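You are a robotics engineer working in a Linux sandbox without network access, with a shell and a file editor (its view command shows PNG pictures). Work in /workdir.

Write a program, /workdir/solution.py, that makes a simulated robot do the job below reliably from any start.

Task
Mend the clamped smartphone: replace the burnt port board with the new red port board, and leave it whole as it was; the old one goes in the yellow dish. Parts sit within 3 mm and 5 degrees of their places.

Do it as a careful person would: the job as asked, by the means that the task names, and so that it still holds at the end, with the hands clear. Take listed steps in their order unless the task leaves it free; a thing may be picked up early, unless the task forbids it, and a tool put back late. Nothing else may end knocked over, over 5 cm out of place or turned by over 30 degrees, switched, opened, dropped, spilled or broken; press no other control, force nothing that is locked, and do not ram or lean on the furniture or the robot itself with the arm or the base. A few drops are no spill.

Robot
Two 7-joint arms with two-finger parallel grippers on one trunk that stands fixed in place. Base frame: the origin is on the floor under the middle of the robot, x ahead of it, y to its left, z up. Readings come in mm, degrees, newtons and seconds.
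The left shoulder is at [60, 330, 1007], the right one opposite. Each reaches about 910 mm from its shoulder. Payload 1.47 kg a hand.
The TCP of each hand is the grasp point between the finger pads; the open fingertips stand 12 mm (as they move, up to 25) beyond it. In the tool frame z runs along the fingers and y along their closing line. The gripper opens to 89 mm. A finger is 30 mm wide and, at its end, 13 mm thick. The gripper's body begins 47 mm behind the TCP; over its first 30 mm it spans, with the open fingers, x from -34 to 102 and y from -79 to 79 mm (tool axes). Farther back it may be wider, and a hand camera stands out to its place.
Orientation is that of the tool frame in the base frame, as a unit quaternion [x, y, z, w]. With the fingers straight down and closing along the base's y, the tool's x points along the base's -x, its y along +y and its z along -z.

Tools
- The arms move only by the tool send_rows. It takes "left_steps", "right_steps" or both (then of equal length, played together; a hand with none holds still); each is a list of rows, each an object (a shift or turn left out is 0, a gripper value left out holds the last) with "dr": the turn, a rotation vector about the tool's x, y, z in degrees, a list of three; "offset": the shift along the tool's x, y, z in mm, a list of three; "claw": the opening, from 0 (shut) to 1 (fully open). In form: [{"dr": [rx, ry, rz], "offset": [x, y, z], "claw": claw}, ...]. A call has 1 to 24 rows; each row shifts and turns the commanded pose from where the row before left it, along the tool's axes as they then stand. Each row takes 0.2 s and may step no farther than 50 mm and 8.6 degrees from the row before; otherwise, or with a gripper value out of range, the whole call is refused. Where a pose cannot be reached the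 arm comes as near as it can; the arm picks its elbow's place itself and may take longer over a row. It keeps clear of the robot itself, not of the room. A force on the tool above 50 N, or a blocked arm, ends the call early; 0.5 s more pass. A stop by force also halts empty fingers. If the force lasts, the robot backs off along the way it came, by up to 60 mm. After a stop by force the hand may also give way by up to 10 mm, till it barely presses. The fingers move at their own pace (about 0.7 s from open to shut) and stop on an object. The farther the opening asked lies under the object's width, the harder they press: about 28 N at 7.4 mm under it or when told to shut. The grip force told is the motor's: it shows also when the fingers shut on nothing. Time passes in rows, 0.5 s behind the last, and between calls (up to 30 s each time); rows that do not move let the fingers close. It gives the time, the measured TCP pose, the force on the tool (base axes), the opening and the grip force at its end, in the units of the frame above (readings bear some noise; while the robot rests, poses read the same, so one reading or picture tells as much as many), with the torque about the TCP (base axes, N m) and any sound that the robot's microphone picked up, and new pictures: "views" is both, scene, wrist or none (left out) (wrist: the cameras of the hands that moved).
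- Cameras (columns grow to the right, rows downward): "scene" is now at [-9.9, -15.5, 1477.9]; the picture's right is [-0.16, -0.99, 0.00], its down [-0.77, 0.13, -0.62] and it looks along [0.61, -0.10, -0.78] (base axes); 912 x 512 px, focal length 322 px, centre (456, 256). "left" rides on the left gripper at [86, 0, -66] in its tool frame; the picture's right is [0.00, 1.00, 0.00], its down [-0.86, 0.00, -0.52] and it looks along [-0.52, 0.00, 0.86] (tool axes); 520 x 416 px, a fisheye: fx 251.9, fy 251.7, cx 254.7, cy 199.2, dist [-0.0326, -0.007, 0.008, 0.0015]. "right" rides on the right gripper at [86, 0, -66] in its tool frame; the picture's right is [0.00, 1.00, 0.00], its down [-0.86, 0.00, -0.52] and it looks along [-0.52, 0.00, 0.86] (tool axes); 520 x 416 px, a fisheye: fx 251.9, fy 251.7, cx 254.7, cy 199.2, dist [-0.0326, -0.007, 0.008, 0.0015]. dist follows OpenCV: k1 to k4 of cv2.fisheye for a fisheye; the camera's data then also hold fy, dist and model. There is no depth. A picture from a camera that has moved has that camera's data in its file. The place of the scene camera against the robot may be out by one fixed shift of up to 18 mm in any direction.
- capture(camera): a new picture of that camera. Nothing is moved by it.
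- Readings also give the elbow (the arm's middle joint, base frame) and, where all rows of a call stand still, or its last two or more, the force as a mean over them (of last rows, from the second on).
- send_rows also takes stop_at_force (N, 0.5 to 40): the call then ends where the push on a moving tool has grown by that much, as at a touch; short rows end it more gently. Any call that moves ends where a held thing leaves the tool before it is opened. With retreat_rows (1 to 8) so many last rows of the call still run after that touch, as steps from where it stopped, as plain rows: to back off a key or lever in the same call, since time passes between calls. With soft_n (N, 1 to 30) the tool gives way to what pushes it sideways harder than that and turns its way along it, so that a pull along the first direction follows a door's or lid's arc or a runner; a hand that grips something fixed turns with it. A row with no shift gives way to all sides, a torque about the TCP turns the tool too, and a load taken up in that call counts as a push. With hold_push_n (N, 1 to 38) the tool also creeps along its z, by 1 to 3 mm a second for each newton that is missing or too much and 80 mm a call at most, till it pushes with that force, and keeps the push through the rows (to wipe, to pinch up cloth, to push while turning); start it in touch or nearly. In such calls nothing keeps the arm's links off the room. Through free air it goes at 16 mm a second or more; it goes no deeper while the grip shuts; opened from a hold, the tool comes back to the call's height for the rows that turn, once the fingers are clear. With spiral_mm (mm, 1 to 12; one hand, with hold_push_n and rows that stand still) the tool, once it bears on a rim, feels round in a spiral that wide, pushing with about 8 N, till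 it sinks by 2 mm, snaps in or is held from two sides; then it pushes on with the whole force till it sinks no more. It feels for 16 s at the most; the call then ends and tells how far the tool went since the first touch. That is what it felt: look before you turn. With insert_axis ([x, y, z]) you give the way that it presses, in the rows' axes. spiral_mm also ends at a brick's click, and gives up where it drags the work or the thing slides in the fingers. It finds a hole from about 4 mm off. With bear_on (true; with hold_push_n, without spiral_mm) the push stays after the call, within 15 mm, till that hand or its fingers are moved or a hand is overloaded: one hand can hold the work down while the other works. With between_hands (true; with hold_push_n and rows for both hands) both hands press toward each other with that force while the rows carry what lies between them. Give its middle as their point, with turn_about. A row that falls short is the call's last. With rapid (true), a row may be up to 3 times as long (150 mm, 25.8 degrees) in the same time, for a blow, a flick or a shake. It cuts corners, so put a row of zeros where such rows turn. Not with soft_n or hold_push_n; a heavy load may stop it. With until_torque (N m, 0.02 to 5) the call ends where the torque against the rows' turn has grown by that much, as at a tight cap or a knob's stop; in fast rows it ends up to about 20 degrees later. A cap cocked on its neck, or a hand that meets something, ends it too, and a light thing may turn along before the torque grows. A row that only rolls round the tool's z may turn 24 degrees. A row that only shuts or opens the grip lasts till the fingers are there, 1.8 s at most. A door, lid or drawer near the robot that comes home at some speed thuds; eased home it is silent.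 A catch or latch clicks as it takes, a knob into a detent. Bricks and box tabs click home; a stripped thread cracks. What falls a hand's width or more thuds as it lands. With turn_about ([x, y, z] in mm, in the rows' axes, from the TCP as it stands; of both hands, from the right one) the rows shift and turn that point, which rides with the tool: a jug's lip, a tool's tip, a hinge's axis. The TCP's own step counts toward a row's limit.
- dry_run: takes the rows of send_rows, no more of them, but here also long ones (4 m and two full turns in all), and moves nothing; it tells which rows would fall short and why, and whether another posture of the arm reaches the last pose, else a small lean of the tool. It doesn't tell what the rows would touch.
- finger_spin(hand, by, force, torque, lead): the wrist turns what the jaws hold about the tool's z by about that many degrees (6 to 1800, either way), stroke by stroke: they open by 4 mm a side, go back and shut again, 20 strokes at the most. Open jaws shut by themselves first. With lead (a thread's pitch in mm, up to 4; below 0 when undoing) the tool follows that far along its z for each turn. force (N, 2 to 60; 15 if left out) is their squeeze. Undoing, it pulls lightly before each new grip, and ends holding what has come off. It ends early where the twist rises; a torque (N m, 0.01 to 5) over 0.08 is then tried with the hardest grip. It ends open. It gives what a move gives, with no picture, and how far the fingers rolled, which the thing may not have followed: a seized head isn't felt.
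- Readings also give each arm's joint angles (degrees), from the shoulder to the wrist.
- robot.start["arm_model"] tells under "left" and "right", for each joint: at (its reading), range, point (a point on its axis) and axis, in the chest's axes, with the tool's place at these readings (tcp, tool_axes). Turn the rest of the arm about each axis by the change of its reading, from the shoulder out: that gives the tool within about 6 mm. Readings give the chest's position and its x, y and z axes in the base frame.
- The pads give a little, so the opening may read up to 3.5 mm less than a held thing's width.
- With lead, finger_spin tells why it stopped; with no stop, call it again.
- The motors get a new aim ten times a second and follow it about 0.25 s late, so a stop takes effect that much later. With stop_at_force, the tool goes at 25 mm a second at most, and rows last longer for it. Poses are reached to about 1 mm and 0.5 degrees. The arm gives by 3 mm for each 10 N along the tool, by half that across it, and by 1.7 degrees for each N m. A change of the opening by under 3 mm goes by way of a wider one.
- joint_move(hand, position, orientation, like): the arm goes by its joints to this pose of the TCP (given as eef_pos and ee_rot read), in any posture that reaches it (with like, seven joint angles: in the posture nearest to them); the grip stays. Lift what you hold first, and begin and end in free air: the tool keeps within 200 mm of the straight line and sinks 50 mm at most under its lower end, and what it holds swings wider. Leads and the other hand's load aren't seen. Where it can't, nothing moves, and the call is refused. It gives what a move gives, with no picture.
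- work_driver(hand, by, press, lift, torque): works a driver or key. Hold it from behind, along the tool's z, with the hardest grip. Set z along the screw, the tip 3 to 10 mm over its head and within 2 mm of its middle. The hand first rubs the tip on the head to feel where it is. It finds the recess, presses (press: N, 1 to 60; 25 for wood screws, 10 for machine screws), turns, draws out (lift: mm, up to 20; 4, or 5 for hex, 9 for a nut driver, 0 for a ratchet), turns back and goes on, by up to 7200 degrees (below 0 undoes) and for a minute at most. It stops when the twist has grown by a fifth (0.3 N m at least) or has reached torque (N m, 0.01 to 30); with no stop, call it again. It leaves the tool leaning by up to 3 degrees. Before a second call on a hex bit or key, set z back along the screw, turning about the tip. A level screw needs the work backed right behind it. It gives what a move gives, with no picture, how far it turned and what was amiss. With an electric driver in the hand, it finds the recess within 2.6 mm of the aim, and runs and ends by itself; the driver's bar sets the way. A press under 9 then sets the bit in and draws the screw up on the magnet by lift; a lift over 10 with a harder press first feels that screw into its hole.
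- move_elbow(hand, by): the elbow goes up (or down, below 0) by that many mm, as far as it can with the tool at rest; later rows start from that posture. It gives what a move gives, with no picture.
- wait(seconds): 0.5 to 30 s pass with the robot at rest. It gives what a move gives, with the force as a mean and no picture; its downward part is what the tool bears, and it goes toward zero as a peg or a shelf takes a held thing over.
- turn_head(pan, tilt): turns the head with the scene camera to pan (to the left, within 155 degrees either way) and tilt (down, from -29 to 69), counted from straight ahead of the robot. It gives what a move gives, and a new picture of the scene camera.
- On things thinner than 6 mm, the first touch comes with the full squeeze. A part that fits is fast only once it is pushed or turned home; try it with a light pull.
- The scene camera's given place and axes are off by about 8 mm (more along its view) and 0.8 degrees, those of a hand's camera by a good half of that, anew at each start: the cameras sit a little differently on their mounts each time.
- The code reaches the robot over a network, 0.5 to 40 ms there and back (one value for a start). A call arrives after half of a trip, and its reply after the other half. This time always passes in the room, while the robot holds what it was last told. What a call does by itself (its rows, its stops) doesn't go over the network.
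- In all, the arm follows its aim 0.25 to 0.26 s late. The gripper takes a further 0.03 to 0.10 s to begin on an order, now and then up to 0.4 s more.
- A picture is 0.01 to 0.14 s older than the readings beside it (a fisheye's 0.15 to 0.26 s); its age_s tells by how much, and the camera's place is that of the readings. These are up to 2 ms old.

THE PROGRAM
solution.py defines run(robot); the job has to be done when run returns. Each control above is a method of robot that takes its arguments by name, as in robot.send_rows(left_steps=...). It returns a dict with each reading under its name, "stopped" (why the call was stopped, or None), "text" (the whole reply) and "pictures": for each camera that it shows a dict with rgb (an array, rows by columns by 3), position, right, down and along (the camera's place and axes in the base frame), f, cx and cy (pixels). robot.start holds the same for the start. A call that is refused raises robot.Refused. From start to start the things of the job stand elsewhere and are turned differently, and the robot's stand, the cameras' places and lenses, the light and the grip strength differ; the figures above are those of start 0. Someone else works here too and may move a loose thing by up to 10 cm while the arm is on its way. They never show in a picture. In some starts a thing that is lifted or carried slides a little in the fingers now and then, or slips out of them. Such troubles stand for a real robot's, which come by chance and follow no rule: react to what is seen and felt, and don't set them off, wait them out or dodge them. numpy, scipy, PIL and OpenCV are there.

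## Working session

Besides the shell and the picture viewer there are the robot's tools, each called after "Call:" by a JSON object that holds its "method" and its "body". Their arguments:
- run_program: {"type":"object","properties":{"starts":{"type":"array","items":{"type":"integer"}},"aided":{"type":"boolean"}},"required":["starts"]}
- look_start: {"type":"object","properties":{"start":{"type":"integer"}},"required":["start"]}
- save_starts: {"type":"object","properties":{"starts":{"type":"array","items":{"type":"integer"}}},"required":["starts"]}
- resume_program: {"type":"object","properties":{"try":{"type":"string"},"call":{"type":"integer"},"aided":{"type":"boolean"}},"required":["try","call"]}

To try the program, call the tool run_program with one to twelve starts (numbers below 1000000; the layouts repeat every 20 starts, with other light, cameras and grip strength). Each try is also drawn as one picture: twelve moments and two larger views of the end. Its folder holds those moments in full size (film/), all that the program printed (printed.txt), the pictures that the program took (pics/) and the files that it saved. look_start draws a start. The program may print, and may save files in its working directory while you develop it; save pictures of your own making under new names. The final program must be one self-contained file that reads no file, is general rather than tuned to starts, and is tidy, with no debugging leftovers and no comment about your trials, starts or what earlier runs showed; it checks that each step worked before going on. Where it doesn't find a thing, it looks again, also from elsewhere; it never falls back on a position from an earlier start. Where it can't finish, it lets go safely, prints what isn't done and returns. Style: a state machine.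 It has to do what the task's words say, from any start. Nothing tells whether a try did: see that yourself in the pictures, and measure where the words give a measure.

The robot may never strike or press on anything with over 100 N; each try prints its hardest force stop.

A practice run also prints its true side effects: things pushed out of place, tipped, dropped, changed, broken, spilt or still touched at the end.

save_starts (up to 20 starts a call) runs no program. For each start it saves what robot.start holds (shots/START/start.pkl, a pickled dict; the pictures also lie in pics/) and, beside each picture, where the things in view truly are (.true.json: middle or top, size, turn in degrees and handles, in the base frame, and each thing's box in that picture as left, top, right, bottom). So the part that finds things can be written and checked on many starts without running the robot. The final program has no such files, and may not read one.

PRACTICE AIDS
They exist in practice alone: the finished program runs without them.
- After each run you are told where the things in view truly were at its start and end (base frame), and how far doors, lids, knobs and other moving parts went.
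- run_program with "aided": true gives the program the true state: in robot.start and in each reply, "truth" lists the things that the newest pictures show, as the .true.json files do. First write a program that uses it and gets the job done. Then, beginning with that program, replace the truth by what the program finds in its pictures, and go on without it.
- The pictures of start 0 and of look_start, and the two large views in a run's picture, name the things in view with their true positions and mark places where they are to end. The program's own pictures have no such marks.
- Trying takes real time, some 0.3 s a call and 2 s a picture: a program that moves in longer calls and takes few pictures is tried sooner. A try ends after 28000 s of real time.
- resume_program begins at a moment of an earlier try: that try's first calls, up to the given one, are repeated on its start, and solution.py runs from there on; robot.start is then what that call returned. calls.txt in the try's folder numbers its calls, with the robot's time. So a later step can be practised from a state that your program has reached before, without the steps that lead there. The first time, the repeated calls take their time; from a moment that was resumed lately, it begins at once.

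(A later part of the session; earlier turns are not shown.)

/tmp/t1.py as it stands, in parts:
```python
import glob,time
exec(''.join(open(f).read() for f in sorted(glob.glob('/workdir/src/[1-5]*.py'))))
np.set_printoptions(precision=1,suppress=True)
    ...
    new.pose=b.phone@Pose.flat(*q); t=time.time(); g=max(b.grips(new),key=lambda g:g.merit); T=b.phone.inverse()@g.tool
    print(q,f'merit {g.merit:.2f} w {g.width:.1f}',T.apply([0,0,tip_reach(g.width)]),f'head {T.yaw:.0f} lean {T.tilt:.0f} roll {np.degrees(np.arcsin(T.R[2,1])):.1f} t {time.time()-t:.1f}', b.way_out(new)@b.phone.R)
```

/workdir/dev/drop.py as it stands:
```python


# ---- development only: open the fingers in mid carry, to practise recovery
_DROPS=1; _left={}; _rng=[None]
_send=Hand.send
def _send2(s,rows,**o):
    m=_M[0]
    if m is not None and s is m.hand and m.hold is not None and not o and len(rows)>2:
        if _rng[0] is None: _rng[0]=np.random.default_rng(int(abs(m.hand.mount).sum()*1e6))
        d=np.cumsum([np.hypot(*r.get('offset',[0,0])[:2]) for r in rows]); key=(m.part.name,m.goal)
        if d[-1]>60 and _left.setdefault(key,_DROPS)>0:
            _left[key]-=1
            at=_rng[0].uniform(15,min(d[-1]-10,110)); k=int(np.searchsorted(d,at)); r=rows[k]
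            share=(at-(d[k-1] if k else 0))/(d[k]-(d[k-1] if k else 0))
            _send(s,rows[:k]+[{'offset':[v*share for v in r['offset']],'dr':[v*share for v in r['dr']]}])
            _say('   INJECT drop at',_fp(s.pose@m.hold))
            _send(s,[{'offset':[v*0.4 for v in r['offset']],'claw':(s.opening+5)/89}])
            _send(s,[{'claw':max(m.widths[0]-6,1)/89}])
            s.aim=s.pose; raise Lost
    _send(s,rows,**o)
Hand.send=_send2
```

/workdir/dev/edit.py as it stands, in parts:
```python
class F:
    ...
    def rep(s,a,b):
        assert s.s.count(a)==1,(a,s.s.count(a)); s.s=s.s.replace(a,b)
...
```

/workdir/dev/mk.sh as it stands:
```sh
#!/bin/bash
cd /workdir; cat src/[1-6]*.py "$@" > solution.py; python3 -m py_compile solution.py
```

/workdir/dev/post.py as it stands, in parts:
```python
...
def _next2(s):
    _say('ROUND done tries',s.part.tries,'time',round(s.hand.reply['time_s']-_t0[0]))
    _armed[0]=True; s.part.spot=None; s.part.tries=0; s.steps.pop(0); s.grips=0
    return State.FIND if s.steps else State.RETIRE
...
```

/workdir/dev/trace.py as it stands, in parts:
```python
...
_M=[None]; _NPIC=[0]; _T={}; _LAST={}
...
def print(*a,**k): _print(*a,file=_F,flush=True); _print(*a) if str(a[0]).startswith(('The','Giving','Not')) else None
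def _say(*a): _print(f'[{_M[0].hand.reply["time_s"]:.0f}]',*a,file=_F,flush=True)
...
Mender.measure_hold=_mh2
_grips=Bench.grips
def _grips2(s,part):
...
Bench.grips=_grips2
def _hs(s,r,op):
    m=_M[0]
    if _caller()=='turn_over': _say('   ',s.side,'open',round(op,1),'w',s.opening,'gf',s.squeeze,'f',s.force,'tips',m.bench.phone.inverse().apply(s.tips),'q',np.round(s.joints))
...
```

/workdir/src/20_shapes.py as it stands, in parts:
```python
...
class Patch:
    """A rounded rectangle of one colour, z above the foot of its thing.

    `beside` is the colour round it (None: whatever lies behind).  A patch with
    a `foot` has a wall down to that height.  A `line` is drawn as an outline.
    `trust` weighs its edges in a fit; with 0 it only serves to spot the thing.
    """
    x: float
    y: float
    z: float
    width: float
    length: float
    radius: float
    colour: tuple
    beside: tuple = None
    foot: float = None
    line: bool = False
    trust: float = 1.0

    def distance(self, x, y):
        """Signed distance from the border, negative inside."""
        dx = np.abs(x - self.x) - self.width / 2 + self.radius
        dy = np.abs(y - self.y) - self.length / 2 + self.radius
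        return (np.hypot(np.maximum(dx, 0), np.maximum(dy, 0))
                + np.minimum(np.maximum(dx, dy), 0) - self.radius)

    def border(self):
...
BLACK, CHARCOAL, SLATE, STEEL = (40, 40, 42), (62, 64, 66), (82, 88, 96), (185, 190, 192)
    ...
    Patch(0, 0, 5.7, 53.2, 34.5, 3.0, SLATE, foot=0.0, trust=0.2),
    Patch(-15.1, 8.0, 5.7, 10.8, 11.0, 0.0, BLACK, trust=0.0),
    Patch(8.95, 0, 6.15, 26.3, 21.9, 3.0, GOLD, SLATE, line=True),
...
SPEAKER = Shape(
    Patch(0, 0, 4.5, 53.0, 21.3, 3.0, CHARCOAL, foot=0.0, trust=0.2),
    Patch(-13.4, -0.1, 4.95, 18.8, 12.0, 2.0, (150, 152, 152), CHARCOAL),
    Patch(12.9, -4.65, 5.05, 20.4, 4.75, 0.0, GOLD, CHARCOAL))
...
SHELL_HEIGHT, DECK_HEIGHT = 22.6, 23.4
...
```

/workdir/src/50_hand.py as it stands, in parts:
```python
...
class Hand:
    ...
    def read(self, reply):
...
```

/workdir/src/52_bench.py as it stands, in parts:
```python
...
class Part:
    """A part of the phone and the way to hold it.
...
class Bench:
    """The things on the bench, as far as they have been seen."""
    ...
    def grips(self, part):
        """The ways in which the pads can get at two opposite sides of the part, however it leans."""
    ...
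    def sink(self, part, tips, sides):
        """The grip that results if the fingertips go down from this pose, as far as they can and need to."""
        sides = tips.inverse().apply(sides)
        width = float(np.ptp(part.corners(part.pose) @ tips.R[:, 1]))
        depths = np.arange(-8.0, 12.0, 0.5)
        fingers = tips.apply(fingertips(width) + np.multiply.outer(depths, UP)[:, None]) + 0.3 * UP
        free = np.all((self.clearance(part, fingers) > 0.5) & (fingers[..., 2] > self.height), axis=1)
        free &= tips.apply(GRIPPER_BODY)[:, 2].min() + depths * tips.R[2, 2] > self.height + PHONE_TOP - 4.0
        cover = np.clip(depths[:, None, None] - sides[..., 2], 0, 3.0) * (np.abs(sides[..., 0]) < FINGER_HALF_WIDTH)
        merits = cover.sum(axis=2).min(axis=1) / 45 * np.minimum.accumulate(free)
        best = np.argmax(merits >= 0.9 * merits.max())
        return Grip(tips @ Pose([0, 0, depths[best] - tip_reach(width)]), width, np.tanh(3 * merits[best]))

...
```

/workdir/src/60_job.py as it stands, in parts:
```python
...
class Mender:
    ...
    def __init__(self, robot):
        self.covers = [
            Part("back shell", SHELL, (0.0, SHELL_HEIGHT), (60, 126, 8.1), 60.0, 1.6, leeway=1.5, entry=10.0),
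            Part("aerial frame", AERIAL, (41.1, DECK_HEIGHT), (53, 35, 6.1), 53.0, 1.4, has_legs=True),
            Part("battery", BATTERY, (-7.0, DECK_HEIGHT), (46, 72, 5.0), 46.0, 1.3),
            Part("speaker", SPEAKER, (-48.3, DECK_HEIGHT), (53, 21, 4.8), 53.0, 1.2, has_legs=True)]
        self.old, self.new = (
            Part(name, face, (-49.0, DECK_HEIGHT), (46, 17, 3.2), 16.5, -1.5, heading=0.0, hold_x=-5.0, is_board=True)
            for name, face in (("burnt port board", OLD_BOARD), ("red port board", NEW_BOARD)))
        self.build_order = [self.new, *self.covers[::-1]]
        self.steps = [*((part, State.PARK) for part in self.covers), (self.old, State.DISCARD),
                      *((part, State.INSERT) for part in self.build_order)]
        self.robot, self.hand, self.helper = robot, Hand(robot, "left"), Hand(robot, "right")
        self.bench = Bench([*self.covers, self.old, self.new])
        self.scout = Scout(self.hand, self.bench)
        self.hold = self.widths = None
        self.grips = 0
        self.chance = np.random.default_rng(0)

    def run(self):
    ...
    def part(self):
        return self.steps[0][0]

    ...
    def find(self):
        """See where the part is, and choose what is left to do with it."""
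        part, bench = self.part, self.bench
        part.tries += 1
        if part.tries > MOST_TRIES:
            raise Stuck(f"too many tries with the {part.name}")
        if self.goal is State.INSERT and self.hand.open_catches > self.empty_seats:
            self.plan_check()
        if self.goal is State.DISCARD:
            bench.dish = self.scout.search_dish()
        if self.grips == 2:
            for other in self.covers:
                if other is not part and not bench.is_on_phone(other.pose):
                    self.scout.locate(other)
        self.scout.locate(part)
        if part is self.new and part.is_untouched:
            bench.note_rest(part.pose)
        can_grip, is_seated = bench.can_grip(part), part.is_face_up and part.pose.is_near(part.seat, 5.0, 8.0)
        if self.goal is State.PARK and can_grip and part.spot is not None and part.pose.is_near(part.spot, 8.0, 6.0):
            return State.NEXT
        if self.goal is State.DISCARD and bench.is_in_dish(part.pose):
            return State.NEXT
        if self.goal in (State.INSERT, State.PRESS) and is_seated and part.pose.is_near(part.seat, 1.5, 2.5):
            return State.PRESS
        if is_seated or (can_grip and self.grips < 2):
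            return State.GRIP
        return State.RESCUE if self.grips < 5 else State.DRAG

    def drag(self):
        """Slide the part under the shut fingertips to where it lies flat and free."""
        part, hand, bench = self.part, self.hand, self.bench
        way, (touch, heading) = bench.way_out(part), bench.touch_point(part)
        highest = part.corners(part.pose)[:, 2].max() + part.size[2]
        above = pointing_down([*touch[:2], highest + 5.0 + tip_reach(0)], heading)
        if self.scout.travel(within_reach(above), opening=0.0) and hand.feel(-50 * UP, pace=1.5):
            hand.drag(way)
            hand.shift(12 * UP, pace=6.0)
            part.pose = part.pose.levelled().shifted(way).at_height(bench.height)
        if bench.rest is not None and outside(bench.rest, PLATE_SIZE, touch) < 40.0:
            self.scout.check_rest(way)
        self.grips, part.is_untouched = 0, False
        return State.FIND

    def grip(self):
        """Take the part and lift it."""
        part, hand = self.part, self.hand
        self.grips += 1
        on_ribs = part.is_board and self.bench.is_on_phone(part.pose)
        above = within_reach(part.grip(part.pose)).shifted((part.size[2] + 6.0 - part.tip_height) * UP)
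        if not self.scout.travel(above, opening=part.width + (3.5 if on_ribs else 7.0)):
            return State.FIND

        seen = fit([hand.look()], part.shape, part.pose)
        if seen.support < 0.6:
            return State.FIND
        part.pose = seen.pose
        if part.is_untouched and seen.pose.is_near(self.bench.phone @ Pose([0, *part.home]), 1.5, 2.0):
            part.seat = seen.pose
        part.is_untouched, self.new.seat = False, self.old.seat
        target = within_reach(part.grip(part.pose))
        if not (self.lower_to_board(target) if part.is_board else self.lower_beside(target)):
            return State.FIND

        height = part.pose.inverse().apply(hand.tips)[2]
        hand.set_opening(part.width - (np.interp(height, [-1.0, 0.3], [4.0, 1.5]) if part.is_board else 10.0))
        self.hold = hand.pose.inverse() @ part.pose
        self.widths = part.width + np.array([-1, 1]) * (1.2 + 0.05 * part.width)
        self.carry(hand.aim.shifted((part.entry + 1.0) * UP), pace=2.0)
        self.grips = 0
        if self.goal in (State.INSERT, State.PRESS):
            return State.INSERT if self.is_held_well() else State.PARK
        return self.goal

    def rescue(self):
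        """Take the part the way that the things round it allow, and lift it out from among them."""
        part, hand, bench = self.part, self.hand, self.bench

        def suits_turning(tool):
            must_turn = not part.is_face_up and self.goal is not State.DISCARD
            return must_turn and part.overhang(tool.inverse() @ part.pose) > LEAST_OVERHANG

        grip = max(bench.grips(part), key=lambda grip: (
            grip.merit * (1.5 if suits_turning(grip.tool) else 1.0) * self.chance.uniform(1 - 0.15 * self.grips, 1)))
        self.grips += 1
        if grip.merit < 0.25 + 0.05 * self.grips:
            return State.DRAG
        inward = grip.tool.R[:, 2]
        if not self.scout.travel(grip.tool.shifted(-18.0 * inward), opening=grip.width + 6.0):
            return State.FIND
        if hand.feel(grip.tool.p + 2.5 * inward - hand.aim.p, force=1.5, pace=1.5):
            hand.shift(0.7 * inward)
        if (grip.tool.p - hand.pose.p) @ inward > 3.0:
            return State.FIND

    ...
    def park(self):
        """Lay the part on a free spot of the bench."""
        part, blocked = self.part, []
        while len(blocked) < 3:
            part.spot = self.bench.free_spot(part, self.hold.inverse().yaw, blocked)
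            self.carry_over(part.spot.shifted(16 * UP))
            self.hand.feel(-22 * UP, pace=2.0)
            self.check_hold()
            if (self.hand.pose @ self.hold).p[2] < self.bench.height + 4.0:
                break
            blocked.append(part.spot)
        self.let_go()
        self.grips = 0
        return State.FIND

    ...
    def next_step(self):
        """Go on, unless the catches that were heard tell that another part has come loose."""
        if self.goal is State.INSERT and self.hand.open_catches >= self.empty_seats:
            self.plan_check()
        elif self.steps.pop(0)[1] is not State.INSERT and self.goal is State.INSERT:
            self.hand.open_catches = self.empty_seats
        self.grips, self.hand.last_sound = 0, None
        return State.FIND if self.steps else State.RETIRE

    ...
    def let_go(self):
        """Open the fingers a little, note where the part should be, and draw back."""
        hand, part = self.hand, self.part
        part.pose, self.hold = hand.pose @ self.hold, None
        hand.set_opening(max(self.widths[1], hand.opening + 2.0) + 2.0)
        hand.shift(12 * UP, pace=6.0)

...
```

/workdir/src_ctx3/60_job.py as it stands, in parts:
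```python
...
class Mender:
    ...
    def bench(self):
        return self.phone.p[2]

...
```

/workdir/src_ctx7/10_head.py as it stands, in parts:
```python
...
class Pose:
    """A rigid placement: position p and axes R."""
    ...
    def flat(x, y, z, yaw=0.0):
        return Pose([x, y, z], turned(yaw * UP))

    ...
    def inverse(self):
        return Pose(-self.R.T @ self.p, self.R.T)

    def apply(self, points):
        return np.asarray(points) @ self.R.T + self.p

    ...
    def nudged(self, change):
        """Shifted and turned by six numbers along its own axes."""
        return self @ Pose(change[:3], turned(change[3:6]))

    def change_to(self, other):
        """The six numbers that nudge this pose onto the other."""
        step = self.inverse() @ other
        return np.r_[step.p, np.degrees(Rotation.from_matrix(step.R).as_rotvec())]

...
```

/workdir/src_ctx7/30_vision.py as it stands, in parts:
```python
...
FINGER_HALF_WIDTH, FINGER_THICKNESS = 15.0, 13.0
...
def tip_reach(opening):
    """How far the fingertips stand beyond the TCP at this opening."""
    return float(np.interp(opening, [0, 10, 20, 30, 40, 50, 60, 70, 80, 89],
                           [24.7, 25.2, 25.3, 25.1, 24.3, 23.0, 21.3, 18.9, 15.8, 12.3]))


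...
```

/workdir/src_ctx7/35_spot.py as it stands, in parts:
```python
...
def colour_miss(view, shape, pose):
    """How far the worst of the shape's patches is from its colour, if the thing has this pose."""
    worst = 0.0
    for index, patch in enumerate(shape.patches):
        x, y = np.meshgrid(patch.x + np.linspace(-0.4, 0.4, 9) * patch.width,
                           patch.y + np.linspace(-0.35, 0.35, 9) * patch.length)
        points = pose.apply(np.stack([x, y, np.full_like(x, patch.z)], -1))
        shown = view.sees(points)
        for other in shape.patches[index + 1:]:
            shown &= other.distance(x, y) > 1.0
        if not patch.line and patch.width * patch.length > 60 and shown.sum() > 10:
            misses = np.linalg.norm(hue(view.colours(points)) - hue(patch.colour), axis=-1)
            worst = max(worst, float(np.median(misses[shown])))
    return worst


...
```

```bash
cd /workdir && cat > /tmp/e5.py <<'EOF'
exec(open('dev/edit.py').read())
with F('src/60_job.py') as rep:
    rep('''        self.grips = 0
        self.chance = np.random.default_rng(0)
''','''        self.tried = []
''')
    rep("if self.grips == 2:","if len(self.tried) == 2:")
    rep("can_grip and self.grips < 2","can_grip and len(self.tried) < 2")
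    rep("if self.grips < 5 else","if len(self.tried) < 5 else")
    rep("self.grips, part.is_untouched = 0, False","self.tried, part.is_untouched = [], False")
    rep('''        self.grips += 1
        on_ribs''','''        self.tried.append(part.grip(Pose([0, 0, 0])))
        on_ribs''')
    rep('''        self.grips = 0
        if self.goal in''','''        self.tried = []
        if self.goal in''')
    rep('''        grip = max(bench.grips(part), key=lambda grip: (
            grip.merit * (1.5 if suits_turning(grip.tool) else 1.0) * self.chance.uniform(1 - 0.15 * self.grips, 1)))
        self.grips += 1
        if grip.merit < 0.25 + 0.05 * self.grips:
''','''        def promise(grip):
            """A grip counts for less if it is like one that has just failed."""
            unlike = np.array([np.linalg.norm((part.pose @ failed).change_to(grip.tool)) for failed in self.tried])
            novelty = np.prod(1 - 0.3 * np.exp(-(unlike / 9.0) ** 2))
            return grip.merit * novelty * (1.5 if suits_turning(grip.tool) else 1.0)

        grip = max(bench.grips(part), key=promise)
        self.tried.append(part.pose.inverse() @ grip.tool)
        if grip.merit < 0.25 + 0.05 * len(self.tried):
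''')
    rep('''        self.let_go()
        self.grips = 0
''','''        self.let_go()
        self.tried = []
''')
    rep("self.grips, self.hand.last_sound = 0, None","self.tried, self.hand.last_sound = [], None")
with F('src/52_bench.py') as rep:
    rep('''np.clip(depths[:, None, None] - sides[..., 2], 0, 3.0) * (np.abs(sides[..., 0]) < FINGER_HALF_WIDTH)
        merits = cover.sum(axis=2).min(axis=1) / 45''','''np.clip(depths[:, None, None] - sides[..., 2] - 0.5, 0, 2.5)
        cover *= np.abs(sides[..., 0]) < FINGER_HALF_WIDTH
        merits = cover.sum(axis=2).min(axis=1) / 37.5''')
with F('src/20_shapes.py') as rep:
    rep('''A `line` is drawn as an outline.
    `trust` weighs its edges in a fit; with 0 it only serves to spot the thing.''','''A `line` is drawn as an outline.
    A `hole` may show any colour.  `trust` weighs its edges in a fit; with 0 it
    only serves to spot the thing.''')
    rep('''    line: bool = False
''','''    line: bool = False
    hole: bool = False
''')
    rep("Patch(-15.1, 8.0, 5.7, 10.8, 11.0, 0.0, BLACK, trust=0.0)","Patch(-15.1, 8.0, 5.7, 10.8, 11.0, 0.0, BLACK, hole=True, trust=0.0)")
with F('src/35_spot.py') as rep:
    rep("if not patch.line and patch.width","if not (patch.line or patch.hole) and patch.width")
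with F('dev/post.py') as rep: rep("s.grips=0","s.tried=[]")
with F('dev/trace.py') as rep:
    s=open('/workdir/dev/trace.py').read(); a=s[s.index('_grips=Bench.grips'):s.index('def _hs(')]
    rep(a,'''_max=max
def max(*a,**k):
    r=_max(*a,**k)
    if isinstance(r,Grip):
        g=r; T=_M[0].bench.phone.inverse()@g.tool
        _say(f'   plan merit {g.merit:.2f} w {g.width:.1f} tips',T.apply([0,0,tip_reach(g.width)]),f'head {T.yaw:.0f} lean {T.tilt:.0f}')
    return r
''')
EOF
python3 /tmp/e5.py && python3 /tmp/t1.py && cat > /tmp/t2.py <<'EOF'
import glob,time
exec(''.join(open(f).read() for f in sorted(glob.glob('/workdir/src/[1-5]*.py'))))
np.set_printoptions(precision=1,suppress=True)
p=Part("speaker", SPEAKER, (-48.3, DECK_HEIGHT), (53, 21, 4.8), 53.0, 1.2, has_legs=True)
b=Bench([p]); b.phone=Pose.flat(566,113,780.3,-45)
for q in [(-57.4,-42.9,4.4,-17.1),(-50,-27,5.4,-18)]:
    p.pose=(b.phone@Pose.flat(*q)).nudged([0,0,0,0,-11.5,0]); G=list(b.grips(p)); tried=[]
    for k in range(5):
        def promise(grip):
            unlike = np.array([np.linalg.norm((p.pose @ failed).change_to(grip.tool)) for failed in tried])
            return grip.merit*np.prod(1 - 0.3 * np.exp(-(unlike / 9.0) ** 2))
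        g=max(G,key=promise); T=b.phone.inverse()@g.tool; tried.append(p.pose.inverse()@g.tool)
        print(q,f'merit {g.merit:.2f} w {g.width:.1f}',T.apply([0,0,tip_reach(g.width)]),f'head {T.yaw:.0f} lean {T.tilt:.0f}')
EOF
python3 /tmp/t2.py
```

```text
(138.5, 55.9, 5, -10.8) merit 0.53 w 17.0 [153.1  53.1   7.3] head -11 lean 10 roll -0.0 t 1.4 [46.4 12.4  0. ]
(130.4, 57.4, 5, -22.6) merit 0.65 w 46.0 [132.5  62.5   6.3] head -113 lean 6 roll -0.0 t 1.4 [28.3 28.3  0. ]
(115.7, 80.2, 0, 170.7) merit 0.59 w 46.0 [117.4  90.5   1.8] head -99 lean 8 roll -0.0 t 1.4 [60. -0.  0.]
(131.6, 92.2, 0, -19.2) merit 0.56 w 17.0 [126.7  93.9   2.3] head -19 lean 10 roll 0.0 t 1.3 [16.  0.  0.]
(160, 100, 0, -56) merit 0.42 w 46.0 [168.8 105.9   4.2] head 34 lean 17 roll -0.0 t 1.9 [-13.9  -8.    0. ]
(170, 82, 0, -19) merit 0.39 w 17.0 [169.6  82.1   5.1] head -19 lean 21 roll -0.0 t 1.8 [-15.5   4.1   0. ]
(190, 104, 0, -6) merit 0.29 w 17.0 [183.  104.7   5.9] head -6 lean 24 roll -0.0 t 2.1 [-13.9  -8.    0. ]
(170, 20, 0, 30) merit 0.00 w 45.9 [176.1   7.    9.3] head -60 lean 9 roll -8.9 t 2.1 [-42.4 -42.4   0. ]
(170, 20, 0, -60) merit 0.00 w 46.0 [156.8  12.5   9.3] head 30 lean 5 roll 0.7 t 2.3 [-17.6 -65.7   0. ]
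(-57.4, -42.9, 4.4, -17.1) merit 0.89 w 21.0 [-71.4 -38.6   2.1] head -17 lean 0
(-57.4, -42.9, 4.4, -17.1) merit 0.85 w 21.0 [-56.5 -43.2   7.3] head -17 lean 11
(-57.4, -42.9, 4.4, -17.1) merit 0.87 w 21.0 [-71.3 -38.6   3.1] head -17 lean 11
(-57.4, -42.9, 4.4, -17.1) merit 0.81 w 21.0 [-54.5 -43.8   8.2] head -17 lean 0
(-57.4, -42.9, 4.4, -17.1) merit 0.72 w 21.0 [-82.6 -35.1   1.2] head -17 lean 0
(-50, -27, 5.4, -18) merit 0.80 w 21.0 [-71.4 -20.1   2.5] head -18 lean 0
(-50, -27, 5.4, -18) merit 0.69 w 21.0 [-71.4 -20.1   3. ] head -18 lean 11
(-50, -27, 5.4, -18) merit 0.57 w 21.0 [-54.6 -25.5   8.6] head -18 lean 0
(-50, -27, 5.4, -18) merit 0.80 w 21.0 [-71.4 -20.1   2.5] head -18 lean 0
(-50, -27, 5.4, -18) merit 0.60 w 21.0 [-78.8 -17.6   1.4] head -18 lean 6
```

```bash
cd /workdir && cat > dev/tries.py <<'EOF'
# per try: the longest recoveries (FIND count in a row for one part), hard stops, outcome
import sys,glob,re
for f in sorted(glob.glob(f'/workdir/runs/{sys.argv[1]}_start*/trace.txt'),key=lambda f:int(re.search(r'start(\d+)',f)[1])):
    L=open(f).read().splitlines(); runs=[]; cur=None
    for l in L:
        m=re.match(r'\[(\d+)\] FIND (.*?) -> (\w+)',l)
        if m:
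            if cur is None or cur[1]!=m[2]: cur=[m[1],m[2],'']; runs.append(cur)
            cur[2]+=m[3][0]
            if m[3] in('NEXT',): cur=None
        if re.match(r'\[\d+\] PRESS .* -> NEXT',l): cur=None
    hard=[l[:90] for l in L if 'STOP' in l and 'held thing' not in l]
    print(f.split('/')[3],[f'{t} {n.split()[0]} {s}' for t,n,s in runs if len(s)>int(sys.argv[2]) ],[l for l in L if l.startswith('Giving')],hard[:3])
EOF
python3 dev/tries.py 049 4; dev/mk.sh dev/trace.py dev/drop.py && python3 -c "import ast;ast.parse(open('solution.py').read())"
```

```text
049_start1 ['426 speaker GRGGP'] ['Giving up: the aerial frame was not found'] []
049_start3 ['530 speaker GRRRGGP'] [] []
049_start5 ['405 red GRRRRGP'] [] []
049_start6 ['372 red GGRRRN'] [] []
049_start7 [] [] []
049_start8 [] [] []
049_start10 [] [] []
049_start11 ['241 speaker GRRRRRDRRRRRDRRRRRDRRRRRN', '1232 aerial GGRGP'] [] []
049_start13 ['600 battery GGRGP'] [] []
049_start16 ['482 speaker GRGGP'] [] []
049_start17 ['493 speaker GGRGP'] [] []
049_start19 ['676 aerial GGRGP'] [] []
```

Call:
{"method": "run_program", "body": {"starts": [100,101,102,104,105,109,111,112,114,115,118,119], "aided": true}}

```text
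start 100: the program ran to its end; ended at 1135 s after 699 calls; force stops 0; side effects: none; picture: runs/050_start100/film.png
truly, at the start (base frame, mm): red port board middle [578.0, -41.0, 794.0], turned -26.0 degrees; back shell middle [495.0, 43.0, 807.0], turned -45.0 degrees; yellow dish top [651.0, -134.0, 784.0], turned -45.0 degrees; felt cleaning pad middle [587.0, 220.0, 788.0]; board rest middle [578.0, -41.0, 786.0], turned -26.0 degrees; yellow dish middle [651.0, -134.0, 791.0], turned -45.0 degrees; white parts tray middle [693.0, 128.0, 790.0], turned -45.0 degrees; steel tweezers middle [768.0, 81.0, 784.0], turned 50.0 degrees; tweezer leg middle [756.0, 71.0, 784.0], turned to -0.0 degrees (shut 0.0, open 4.0)
truly, at the end (base frame, mm): back shell middle [495.0, 43.0, 807.0], turned -45.0 degrees; burnt port board middle [651.0, -136.0, 786.0], turned -38.0 degrees; yellow dish top [650.0, -134.0, 784.0], turned -45.0 degrees; board rest middle [578.0, -41.0, 786.0], turned -26.0 degrees; white parts tray middle [693.0, 128.0, 790.0], turned -45.0 degrees; yellow dish middle [650.0, -134.0, 791.0], turned -45.0 degrees; felt cleaning pad middle [587.0, 220.0, 788.0]; precision screwdriver middle [831.0, 47.0, 788.0], turned 39.0 degrees; charging board middle [845.0, -59.0, 788.0], turned -37.0 degrees; fitted battery middle [877.0, -16.0, 788.0], turned -37.0 degrees; red scrap tray middle [799.0, 262.0, 800.0], turned -45.0 degrees; open phone middle [884.0, -7.0, 787.0], turned -37.0 degrees
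truly, parts that move: tweezer leg turns from 0 (shut) to 4 (open) degrees: -0 at the start, -0 to -0 on the way, -0 at the end; left brown drawer slides from 0 (shut) to 340 (open) mm: 0 at the start, 0 to 0 on the way, 0 at the end
The back shell left the fingers.
The aerial frame left the fingers.
The battery left the fingers.
The speaker left the fingers.
The burnt port board left the fingers.
The red port board left the fingers.
The red port board left the fingers.
The speaker left the fingers.
The battery left the fingers.
The aerial frame left the fingers.
The back shell left the fingers.
The phone is mended and the burnt board lies in the dish.

start 101: the program ran to its end; ended at 834 s after 590 calls; force stops 0; side effects: none; picture: runs/050_start101/film.png
truly, at the start (base frame, mm): red port board middle [711.0, 97.0, 794.0], turned -64.0 degrees; back shell middle [601.0, 149.0, 807.0], turned -45.0 degrees; yellow dish top [757.0, -28.0, 784.0], turned -45.0 degrees; felt cleaning pad middle [693.0, 326.0, 788.0]; white parts tray middle [799.0, 234.0, 790.0], turned -45.0 degrees
truly, at the end (base frame, mm): back shell middle [601.0, 149.0, 807.0], turned -45.0 degrees; burnt port board middle [758.0, -27.0, 786.0], turned -25.0 degrees; yellow dish top [757.0, -28.0, 784.0], turned -45.0 degrees; board rest middle [711.0, 97.0, 786.0], turned -64.0 degrees; felt cleaning pad middle [693.0, 326.0, 788.0]; white parts tray middle [799.0, 234.0, 790.0], turned -45.0 degrees; yellow dish middle [757.0, -28.0, 791.0], turned -45.0 degrees; precision screwdriver middle [937.0, 153.0, 788.0], turned 39.0 degrees; charging board middle [951.0, 48.0, 788.0], turned -37.0 degrees; red scrap tray middle [905.0, 368.0, 800.0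], turned -45.0 degrees; fitted battery middle [983.0, 90.0, 788.0], turned -37.0 degrees
truly, parts that move: tweezer leg turns from 0 (shut) to 4 (open) degrees: -0 at the start, -0 to -0 on the way, -0 at the end; left brown drawer slides from 0 (shut) to 340 (open) mm: 0 at the start, 0 to 0 on the way, 0 at the end
The back shell left the fingers.
The aerial frame left the fingers.
The battery left the fingers.
The speaker left the fingers.
The burnt port board left the fingers.
The red port board left the fingers.
The speaker left the fingers.
The speaker left the fingers.
The battery left the fingers.
The aerial frame left the fingers.
The back shell left the fingers.
The phone is mended and the burnt board lies in the dish.

start 102: the program ran to its end; ended at 998 s after 691 calls; force stops 0; side effects: none; picture: runs/050_start102/film.png
truly, at the start (base frame, mm): red port board middle [578.0, -45.0, 794.0], turned -45.0 degrees; back shell middle [530.0, 78.0, 807.0], turned -45.0 degrees; yellow dish top [686.0, -99.0, 784.0], turned -45.0 degrees; board rest middle [578.0, -45.0, 786.0], turned -45.0 degrees; felt cleaning pad middle [622.0, 255.0, 788.0]; yellow dish middle [686.0, -99.0, 791.0], turned -45.0 degrees; white parts tray middle [728.0, 163.0, 790.0], turned -45.0 degrees
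truly, at the end (base frame, mm): back shell middle [530.0, 78.0, 807.0], turned -45.0 degrees; burnt port board middle [688.0, -99.0, 786.0], turned -33.0 degrees; yellow dish top [686.0, -98.0, 784.0], turned -45.0 degrees; board rest middle [578.0, -45.0, 786.0], turned -45.0 degrees; felt cleaning pad middle [622.0, 255.0, 788.0]; white parts tray middle [728.0, 163.0, 790.0], turned -45.0 degrees; yellow dish middle [686.0, -98.0, 791.0], turned -45.0 degrees; precision screwdriver middle [867.0, 82.0, 788.0], turned 39.0 degrees; charging board middle [880.0, -23.0, 788.0], turned -37.0 degrees; fitted battery middle [912.0, 19.0, 788.0], turned -37.0 degrees; red scrap tray middle [834.0, 297.0, 800.0], turned -45.0 degrees; open phone middle [919.0, 29.0, 787.0], turned -37.0 degrees
truly, parts that move: tweezer leg turns from 0 (shut) to 4 (open) degrees: -0 at the start, -0 to -0 on the way, -0 at the end; left brown drawer slides from 0 (shut) to 340 (open) mm: 0 at the start, 0 to 0 on the way, 0 at the end
The back shell left the fingers.
The aerial frame left the fingers.
The battery left the fingers.
The speaker left the fingers.
The burnt port board left the fingers.
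The red port board left the fingers.
The red port board left the fingers.
The speaker left the fingers.
The battery left the fingers.
The aerial frame left the fingers.
The back shell left the fingers.
The phone is mended and the burnt board lies in the dish.

start 104: the program ran to its end; ended at 895 s after 642 calls; force stops 0; side effects: none; picture: runs/050_start104/film.png
truly, at the start (base frame, mm): red port board middle [648.0, 29.0, 794.0], turned -36.0 degrees; back shell middle [601.0, 148.0, 807.0], turned -45.0 degrees; yellow dish top [757.0, -28.0, 784.0], turned -45.0 degrees; board rest middle [648.0, 29.0, 786.0], turned -36.0 degrees; yellow dish middle [757.0, -28.0, 791.0], turned -45.0 degrees
truly, at the end (base frame, mm): back shell middle [601.0, 148.0, 807.0], turned -45.0 degrees; burnt port board middle [757.0, -28.0, 786.0], turned -26.0 degrees; yellow dish top [757.0, -28.0, 784.0], turned -45.0 degrees; board rest middle [648.0, 29.0, 786.0], turned -36.0 degrees; felt cleaning pad middle [693.0, 325.0, 788.0]; white parts tray middle [799.0, 233.0, 790.0], turned -45.0 degrees; yellow dish middle [757.0, -28.0, 791.0], turned -45.0 degrees; tweezer leg middle [862.0, 177.0, 784.0], turned to -0.0 degrees (shut 0.0, open 4.0); precision screwdriver middle [938.0, 153.0, 788.0], turned 39.0 degrees; charging board middle [951.0, 47.0, 788.0], turned -37.0 degrees; red scrap tray middle [905.0, 368.0, 800.0], turned -45.0 degrees; fitted battery middle [983.0, 90.0, 788.0], turned -37.0 degrees
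truly, parts that move: tweezer leg turns from 0 (shut) to 4 (open) degrees: -0 at the start, -0 to -0 on the way, -0 at the end; left brown drawer slides from 0 (shut) to 340 (open) mm: 0 at the start, 0 to 0 on the way, 0 at the end
The back shell left the fingers.
The aerial frame left the fingers.
The battery left the fingers.
The speaker left the fingers.
The speaker left the fingers.
The burnt port board left the fingers.
The red port board left the fingers.
The speaker left the fingers.
The battery left the fingers.
The aerial frame left the fingers.
The back shell left the fingers.
The phone is mended and the burnt board lies in the dish.

start 105: the program ran to its end; ended at 882 s after 653 calls; force stops 0; side effects: none; picture: runs/050_start105/film.png
truly, at the start (base frame, mm): red port board middle [580.0, -6.0, 794.0], turned -27.0 degrees; back shell middle [495.0, 43.0, 807.0], turned -45.0 degrees; yellow dish top [651.0, -134.0, 784.0], turned -45.0 degrees; yellow dish middle [651.0, -134.0, 791.0], turned -45.0 degrees; board rest middle [580.0, -6.0, 786.0], turned -27.0 degrees; felt cleaning pad middle [587.0, 220.0, 788.0]
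truly, at the end (base frame, mm): back shell middle [495.0, 43.0, 807.0], turned -45.0 degrees; burnt port board middle [650.0, -135.0, 786.0], turned -40.0 degrees; yellow dish top [651.0, -134.0, 784.0], turned -45.0 degrees; board rest middle [580.0, -6.0, 786.0], turned -27.0 degrees; yellow dish middle [651.0, -134.0, 791.0], turned -45.0 degrees; white parts tray middle [693.0, 128.0, 790.0], turned -45.0 degrees; felt cleaning pad middle [587.0, 220.0, 788.0]; tweezer leg middle [756.0, 71.0, 784.0], turned to -0.0 degrees (shut 0.0, open 4.0); precision screwdriver middle [831.0, 47.0, 788.0], turned 39.0 degrees; charging board middle [845.0, -59.0, 788.0], turned -37.0 degrees; fitted battery middle [877.0, -16.0, 788.0], turned -37.0 degrees; red scrap tray middle [799.0, 262.0, 800.0], turned -45.0 degrees; open phone middle [884.0, -7.0, 787.0], turned -37.0 degrees
truly, parts that move: tweezer leg turns from 0 (shut) to 4 (open) degrees: -0 at the start, -0 to -0 on the way, -0 at the end; left brown drawer slides from 0 (shut) to 340 (open) mm: 0 at the start, 0 to 0 on the way, 0 at the end
The back shell left the fingers.
The aerial frame left the fingers.
The battery left the fingers.
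The speaker left the fingers.
The burnt port board left the fingers.
The red port board left the fingers.
The speaker left the fingers.
The speaker left the fingers.
The battery left the fingers.
The aerial frame left the fingers.
The back shell left the fingers.
The back shell left the fingers.
The phone is mended and the burnt board lies in the dish.

start 109: the program ran to its end; ended at 800 s after 549 calls; force stops 0; side effects: none; picture: runs/050_start109/film.png
truly, at the start (base frame, mm): red port board middle [647.0, 14.0, 794.0], turned -23.0 degrees; back shell middle [530.0, 78.0, 807.0], turned -45.0 degrees; yellow dish top [686.0, -99.0, 784.0], turned -45.0 degrees; felt cleaning pad middle [622.0, 255.0, 788.0]; board rest middle [647.0, 14.0, 786.0], turned -23.0 degrees
truly, at the end (base frame, mm): back shell middle [530.0, 78.0, 807.0], turned -45.0 degrees; burnt port board middle [685.0, -97.0, 786.0], turned -36.0 degrees; yellow dish top [686.0, -99.0, 784.0], turned -45.0 degrees; board rest middle [647.0, 14.0, 786.0], turned -23.0 degrees; felt cleaning pad middle [622.0, 255.0, 788.0]; white parts tray middle [728.0, 163.0, 790.0], turned -45.0 degrees; yellow dish middle [686.0, -99.0, 791.0], turned -45.0 degrees; steel tweezers middle [804.0, 116.0, 784.0], turned 50.0 degrees; tweezer leg middle [791.0, 106.0, 784.0], turned to -0.0 degrees (shut 0.0, open 4.0); charging board middle [880.0, -23.0, 788.0], turned -37.0 degrees; fitted battery middle [912.0, 19.0, 788.0], turned -37.0 degrees; red scrap tray middle [834.0, 297.0, 800.0], turned -45.0 degrees; open phone middle [919.0, 28.0, 787.0], turned -37.0 degrees
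truly, parts that move: tweezer leg turns from 0 (shut) to 4 (open) degrees: -0 at the start, -0 to -0 on the way, -0 at the end; left brown drawer slides from 0 (shut) to 340 (open) mm: 0 at the start, 0 to 0 on the way, 0 at the end
The back shell left the fingers.
The aerial frame left the fingers.
The battery left the fingers.
The speaker left the fingers.
The burnt port board left the fingers.
The red port board left the fingers.
The speaker left the fingers.
The battery left the fingers.
The aerial frame left the fingers.
The back shell left the fingers.
The phone is mended and the burnt board lies in the dish.

start 111: the program ran to its end; ended at 906 s after 657 calls; force stops 0; side effects: none; picture: runs/050_start111/film.png
truly, at the start (base frame, mm): red port board middle [637.0, 58.0, 794.0], turned -17.0 degrees; back shell middle [566.0, 113.0, 807.0], turned -45.0 degrees; yellow dish top [721.0, -63.0, 784.0], turned -45.0 degrees; felt cleaning pad middle [657.0, 290.0, 788.0]; board rest middle [637.0, 58.0, 786.0], turned -17.0 degrees
truly, at the end (base frame, mm): back shell middle [566.0, 113.0, 807.0], turned -45.0 degrees; burnt port board middle [725.0, -66.0, 786.0], turned -29.0 degrees; yellow dish top [722.0, -63.0, 784.0], turned -45.0 degrees; board rest middle [637.0, 58.0, 786.0], turned -17.0 degrees; felt cleaning pad middle [657.0, 290.0, 788.0]; white parts tray middle [764.0, 198.0, 790.0], turned -45.0 degrees; yellow dish middle [722.0, -63.0, 791.0], turned -45.0 degrees; steel tweezers middle [839.0, 151.0, 784.0], turned 50.0 degrees; tweezer leg middle [826.0, 142.0, 784.0], turned to -0.0 degrees (shut 0.0, open 4.0); precision screwdriver middle [902.0, 118.0, 788.0], turned 39.0 degrees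; charging board middle [916.0, 12.0, 788.0], turned -37.0 degrees; red scrap tray middle [870.0, 333.0, 800.0], turned -45.0 degrees; fitted battery middle [948.0, 55.0, 788.0], turned -37.0 degrees; open phone middle [955.0, 64.0, 787.0], turned -37.0 degrees
truly, parts that move: tweezer leg turns from 0 (shut) to 4 (open) degrees: -0 at the start, -0 to -0 on the way, -0 at the end; left brown drawer slides from 0 (shut) to 340 (open) mm: 0 at the start, 0 to 0 on the way, 0 at the end
The back shell left the fingers.
The aerial frame left the fingers.
The battery left the fingers.
The speaker left the fingers.
The burnt port board left the fingers.
The red port board left the fingers.
The speaker left the fingers.
The battery left the fingers.
The aerial frame left the fingers.
The back shell left the fingers.
The back shell left the fingers.
The back shell left the fingers.
The phone is mended and the burnt board lies in the dish.

start 112: the program ran to its end; ended at 802 s after 558 calls; force stops 0; side effects: none; picture: runs/050_start112/film.png
truly, at the start (base frame, mm): red port board middle [604.0, -25.0, 794.0], turned -47.0 degrees; back shell middle [530.0, 78.0, 807.0], turned -45.0 degrees; yellow dish top [686.0, -99.0, 784.0], turned -45.0 degrees; felt cleaning pad middle [622.0, 255.0, 788.0]; board rest middle [604.0, -25.0, 786.0], turned -47.0 degrees; yellow dish middle [686.0, -99.0, 791.0], turned -45.0 degrees; white parts tray middle [728.0, 163.0, 790.0], turned -45.0 degrees
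truly, at the end (base frame, mm): back shell middle [530.0, 78.0, 807.0], turned -45.0 degrees; burnt port board middle [686.0, -99.0, 786.0], turned -33.0 degrees; yellow dish top [686.0, -99.0, 784.0], turned -45.0 degrees; board rest middle [604.0, -25.0, 786.0], turned -47.0 degrees; felt cleaning pad middle [622.0, 255.0, 788.0]; white parts tray middle [728.0, 163.0, 790.0], turned -45.0 degrees; yellow dish middle [686.0, -99.0, 791.0], turned -45.0 degrees; charging board middle [880.0, -23.0, 788.0], turned -37.0 degrees; fitted battery middle [912.0, 19.0, 788.0], turned -37.0 degrees; red scrap tray middle [834.0, 297.0, 800.0], turned -45.0 degrees; open phone middle [919.0, 29.0, 787.0], turned -37.0 degrees
truly, parts that move: tweezer leg turns from 0 (shut) to 4 (open) degrees: -0 at the start, -0 to -0 on the way, -0 at the end; left brown drawer slides from 0 (shut) to 340 (open) mm: 0 at the start, 0 to 0 on the way, 0 at the end
The back shell left the fingers.
The aerial frame left the fingers.
The battery left the fingers.
The speaker left the fingers.
The burnt port board left the fingers.
The red port board left the fingers.
The speaker left the fingers.
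The battery left the fingers.
The aerial frame left the fingers.
The back shell left the fingers.
The phone is mended and the burnt board lies in the dish.

start 114: the program ran to its end; ended at 1233 s after 725 calls; force stops 0; side effects: none; picture: runs/050_start114/film.png
truly, at the start (base frame, mm): red port board middle [548.0, -67.0, 794.0], turned -77.0 degrees; back shell middle [495.0, 43.0, 807.0], turned -45.0 degrees; yellow dish top [651.0, -134.0, 784.0], turned -45.0 degrees; board rest middle [548.0, -67.0, 786.0], turned -77.0 degrees; felt cleaning pad middle [587.0, 220.0, 788.0]; yellow dish middle [651.0, -134.0, 791.0], turned -45.0 degrees; white parts tray middle [693.0, 128.0, 790.0], turned -45.0 degrees
truly, at the end (base frame, mm): red port board middle [460.0, 8.0, 805.0], turned -45.0 degrees; speaker module middle [354.0, 60.0, 785.0], turned -44.0 degrees; pouch battery middle [342.0, 109.0, 783.0], turned -44.0 degrees; aerial frame middle [462.0, 164.0, 783.0], turned -44.0 degrees; back shell middle [407.0, 250.0, 784.0], turned -44.0 degrees; burnt port board middle [651.0, -134.0, 786.0], turned -37.0 degrees; yellow dish top [650.0, -134.0, 784.0], turned -45.0 degrees; board rest middle [548.0, -67.0, 786.0], turned -78.0 degrees; yellow dish middle [650.0, -134.0, 791.0], turned -45.0 degrees; white parts tray middle [693.0, 128.0, 790.0], turned -45.0 degrees; felt cleaning pad middle [587.0, 220.0, 788.0]; precision screwdriver middle [831.0, 47.0, 788.0], turned 39.0 degrees; charging board middle [845.0, -59.0, 788.0], turned -37.0 degrees; fitted battery middle [877.0, -16.0, 788.0], turned -37.0 degrees; red scrap tray middle [799.0, 262.0, 800.0], turned -45.0 degrees; open phone middle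 [884.0, -7.0, 787.0], turned -37.0 degrees
truly, parts that move: tweezer leg turns from 0 (shut) to 4 (open) degrees: -0 at the start, -0 to -0 on the way, -0 at the end; left brown drawer slides from 0 (shut) to 340 (open) mm: 0 at the start, 0 to 0 on the way, 0 at the end
The back shell left the fingers.
The aerial frame left the fingers.
The battery left the fingers.
The speaker left the fingers.
The burnt port board left the fingers.
The red port board left the fingers.
The speaker left the fingers.
The speaker left the fingers.
Giving up: too many tries with the speaker
Not done: insert the speaker.
Not done: insert the battery.
Not done: insert the aerial frame.
Not done: insert the back shell.

start 115: the program ran to its end; ended at 1561 s after 856 calls; force stops 0; side effects: none; picture: runs/050_start115/film.png
truly, at the start (base frame, mm): red port board middle [646.0, 41.0, 794.0], turned -23.0 degrees; back shell middle [566.0, 113.0, 807.0], turned -45.0 degrees; yellow dish top [721.0, -63.0, 784.0], turned -45.0 degrees; felt cleaning pad middle [657.0, 290.0, 788.0]; board rest middle [646.0, 41.0, 786.0], turned -23.0 degrees; yellow dish middle [721.0, -63.0, 791.0], turned -45.0 degrees; white parts tray middle [764.0, 198.0, 790.0], turned -45.0 degrees
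truly, at the end (base frame, mm): red port board middle [531.0, 79.0, 805.0], turned -45.0 degrees; speaker module middle [437.0, 140.0, 782.0], turned -45.0 degrees; pouch battery middle [480.0, 185.0, 783.0], turned -45.0 degrees; aerial frame middle [593.0, 247.0, 783.0], turned -42.0 degrees; back shell middle [477.0, 322.0, 784.0], turned -44.0 degrees; burnt port board middle [720.0, -61.0, 786.0], turned -31.0 degrees; yellow dish top [721.0, -64.0, 784.0], turned -45.0 degrees; board rest middle [647.0, 40.0, 786.0], turned -23.0 degrees; felt cleaning pad middle [657.0, 290.0, 788.0]; white parts tray middle [764.0, 198.0, 790.0], turned -45.0 degrees; yellow dish middle [721.0, -64.0, 791.0], turned -45.0 degrees; steel tweezers middle [839.0, 151.0, 784.0], turned 50.0 degrees; tweezer leg middle [826.0, 142.0, 784.0], turned to -0.0 degrees (shut 0.0, open 4.0); precision screwdriver middle [902.0, 118.0, 788.0], turned 39.0 degrees; charging board middle [916.0, 12.0, 788.0], turned -37.0 degrees; red scrap tray middle [870.0, 333.0, 800.0], turned -45.0 degrees
truly, parts that move: tweezer leg turns from 0 (shut) to 4 (open) degrees: -0 at the start, -0 to -0 on the way, -0 at the end; left brown drawer slides from 0 (shut) to 340 (open) mm: 0 at the start, 0 to 0 on the way, 0 at the end
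The back shell left the fingers.
The aerial frame left the fingers.
The battery left the fingers.
The speaker left the fingers.
The speaker left the fingers.
The speaker left the fingers.
The burnt port board left the fingers.
The red port board left the fingers.
Giving up: too many tries with the speaker
Not done: insert the speaker.
Not done: insert the battery.
Not done: insert the aerial frame.
Not done: insert the back shell.

start 118: the program ran to its end; ended at 841 s after 583 calls; force stops 0; side effects: none; picture: runs/050_start118/film.png
truly, at the start (base frame, mm): red port board middle [640.0, 3.0, 794.0], turned -41.0 degrees; back shell middle [566.0, 113.0, 807.0], turned -45.0 degrees; yellow dish top [721.0, -63.0, 784.0], turned -45.0 degrees; felt cleaning pad middle [657.0, 290.0, 788.0]
truly, at the end (base frame, mm): back shell middle [566.0, 113.0, 807.0], turned -45.0 degrees; burnt port board middle [722.0, -63.0, 786.0], turned -29.0 degrees; yellow dish top [721.0, -63.0, 784.0], turned -45.0 degrees; board rest middle [640.0, 3.0, 786.0], turned -41.0 degrees; felt cleaning pad middle [657.0, 290.0, 788.0]; white parts tray middle [764.0, 198.0, 790.0], turned -45.0 degrees; yellow dish middle [721.0, -63.0, 791.0], turned -45.0 degrees; tweezer leg middle [826.0, 142.0, 784.0], turned to -0.0 degrees (shut 0.0, open 4.0); precision screwdriver middle [902.0, 118.0, 788.0], turned 39.0 degrees; charging board middle [916.0, 12.0, 788.0], turned -37.0 degrees; red scrap tray middle [870.0, 333.0, 800.0], turned -45.0 degrees; fitted battery middle [948.0, 55.0, 788.0], turned -37.0 degrees; open phone middle [955.0, 64.0, 787.0], turned -37.0 degrees
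truly, parts that move: tweezer leg turns from 0 (shut) to 4 (open) degrees: -0 at the start, -0 to -0 on the way, -0 at the end; left brown drawer slides from 0 (shut) to 340 (open) mm: 0 at the start, 0 to 0 on the way, 0 at the end
The back shell left the fingers.
The aerial frame left the fingers.
The battery left the fingers.
The speaker left the fingers.
The burnt port board left the fingers.
The red port board left the fingers.
The speaker left the fingers.
The battery left the fingers.
The battery left the fingers.
The aerial frame left the fingers.
The back shell left the fingers.
The phone is mended and the burnt board lies in the dish.

start 119: the program ran to its end; ended at 642 s after 355 calls; force stops 0; side effects: none; picture: runs/050_start119/film.png
truly, at the start (base frame, mm): red port board middle [508.0, -2.0, 794.0], turned -63.0 degrees; back shell middle [460.0, 78.0, 807.0], turned -45.0 degrees; yellow dish top [615.0, -99.0, 784.0], turned -45.0 degrees; board rest middle [508.0, -2.0, 786.0], turned -63.0 degrees; yellow dish middle [615.0, -99.0, 791.0], turned -45.0 degrees; felt cleaning pad middle [552.0, 255.0, 788.0]; white parts tray middle [658.0, 163.0, 790.0], turned -45.0 degrees; steel tweezers middle [733.0, 116.0, 784.0], turned 50.0 degrees; tweezer leg middle [720.0, 106.0, 784.0], turned to -0.0 degrees (shut 0.0, open 4.0); charging board middle [810.0, -23.0, 788.0], turned -37.0 degrees
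truly, at the end (base frame, mm): red port board middle [459.0, 9.0, 793.0], turned -46.0 degrees; speaker module middle [330.0, 104.0, 782.0], turned -44.0 degrees; pouch battery middle [378.0, 149.0, 783.0], turned -46.0 degrees; aerial frame middle [459.0, 210.0, 783.0], turned 136.0 degrees; back shell middle [374.0, 279.0, 784.0], turned -45.0 degrees; burnt port board middle [616.0, -99.0, 786.0], turned -37.0 degrees; yellow dish top [615.0, -99.0, 784.0], turned -45.0 degrees; board rest middle [508.0, -2.0, 786.0], turned -63.0 degrees; yellow dish middle [615.0, -99.0, 791.0], turned -45.0 degrees; white parts tray middle [658.0, 163.0, 790.0], turned -45.0 degrees; steel tweezers middle [733.0, 116.0, 784.0], turned 50.0 degrees; tweezer leg middle [720.0, 106.0, 784.0], turned to -0.0 degrees (shut 0.0, open 4.0); felt cleaning pad middle [552.0, 255.0, 788.0]; precision screwdriver middle [796.0, 82.0, 788.0], turned 39.0 degrees; charging board middle [810.0, -23.0, 788.0], turned -37.0 degrees; fitted battery middle [842.0, 19.0, 788.0], turned -37.0 degrees
truly, parts that move: tweezer leg turns from 0 (shut) to 4 (open) degrees: -0 at the start, -0 to -0 on the way, -0 at the end; left brown drawer slides from 0 (shut) to 340 (open) mm: 0 at the start, 0 to 0 on the way, 0 at the end
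The back shell left the fingers.
The aerial frame left the fingers.
The battery left the fingers.
The speaker left the fingers.
The speaker left the fingers.
The burnt port board left the fingers.
The burnt port board left the fingers.
The red port board left the fingers.
Giving up: the red port board was not found
Not done: insert the red port board.
Not done: insert the speaker.
Not done: insert the battery.
Not done: insert the aerial frame.
Not done: insert the back shell.
```

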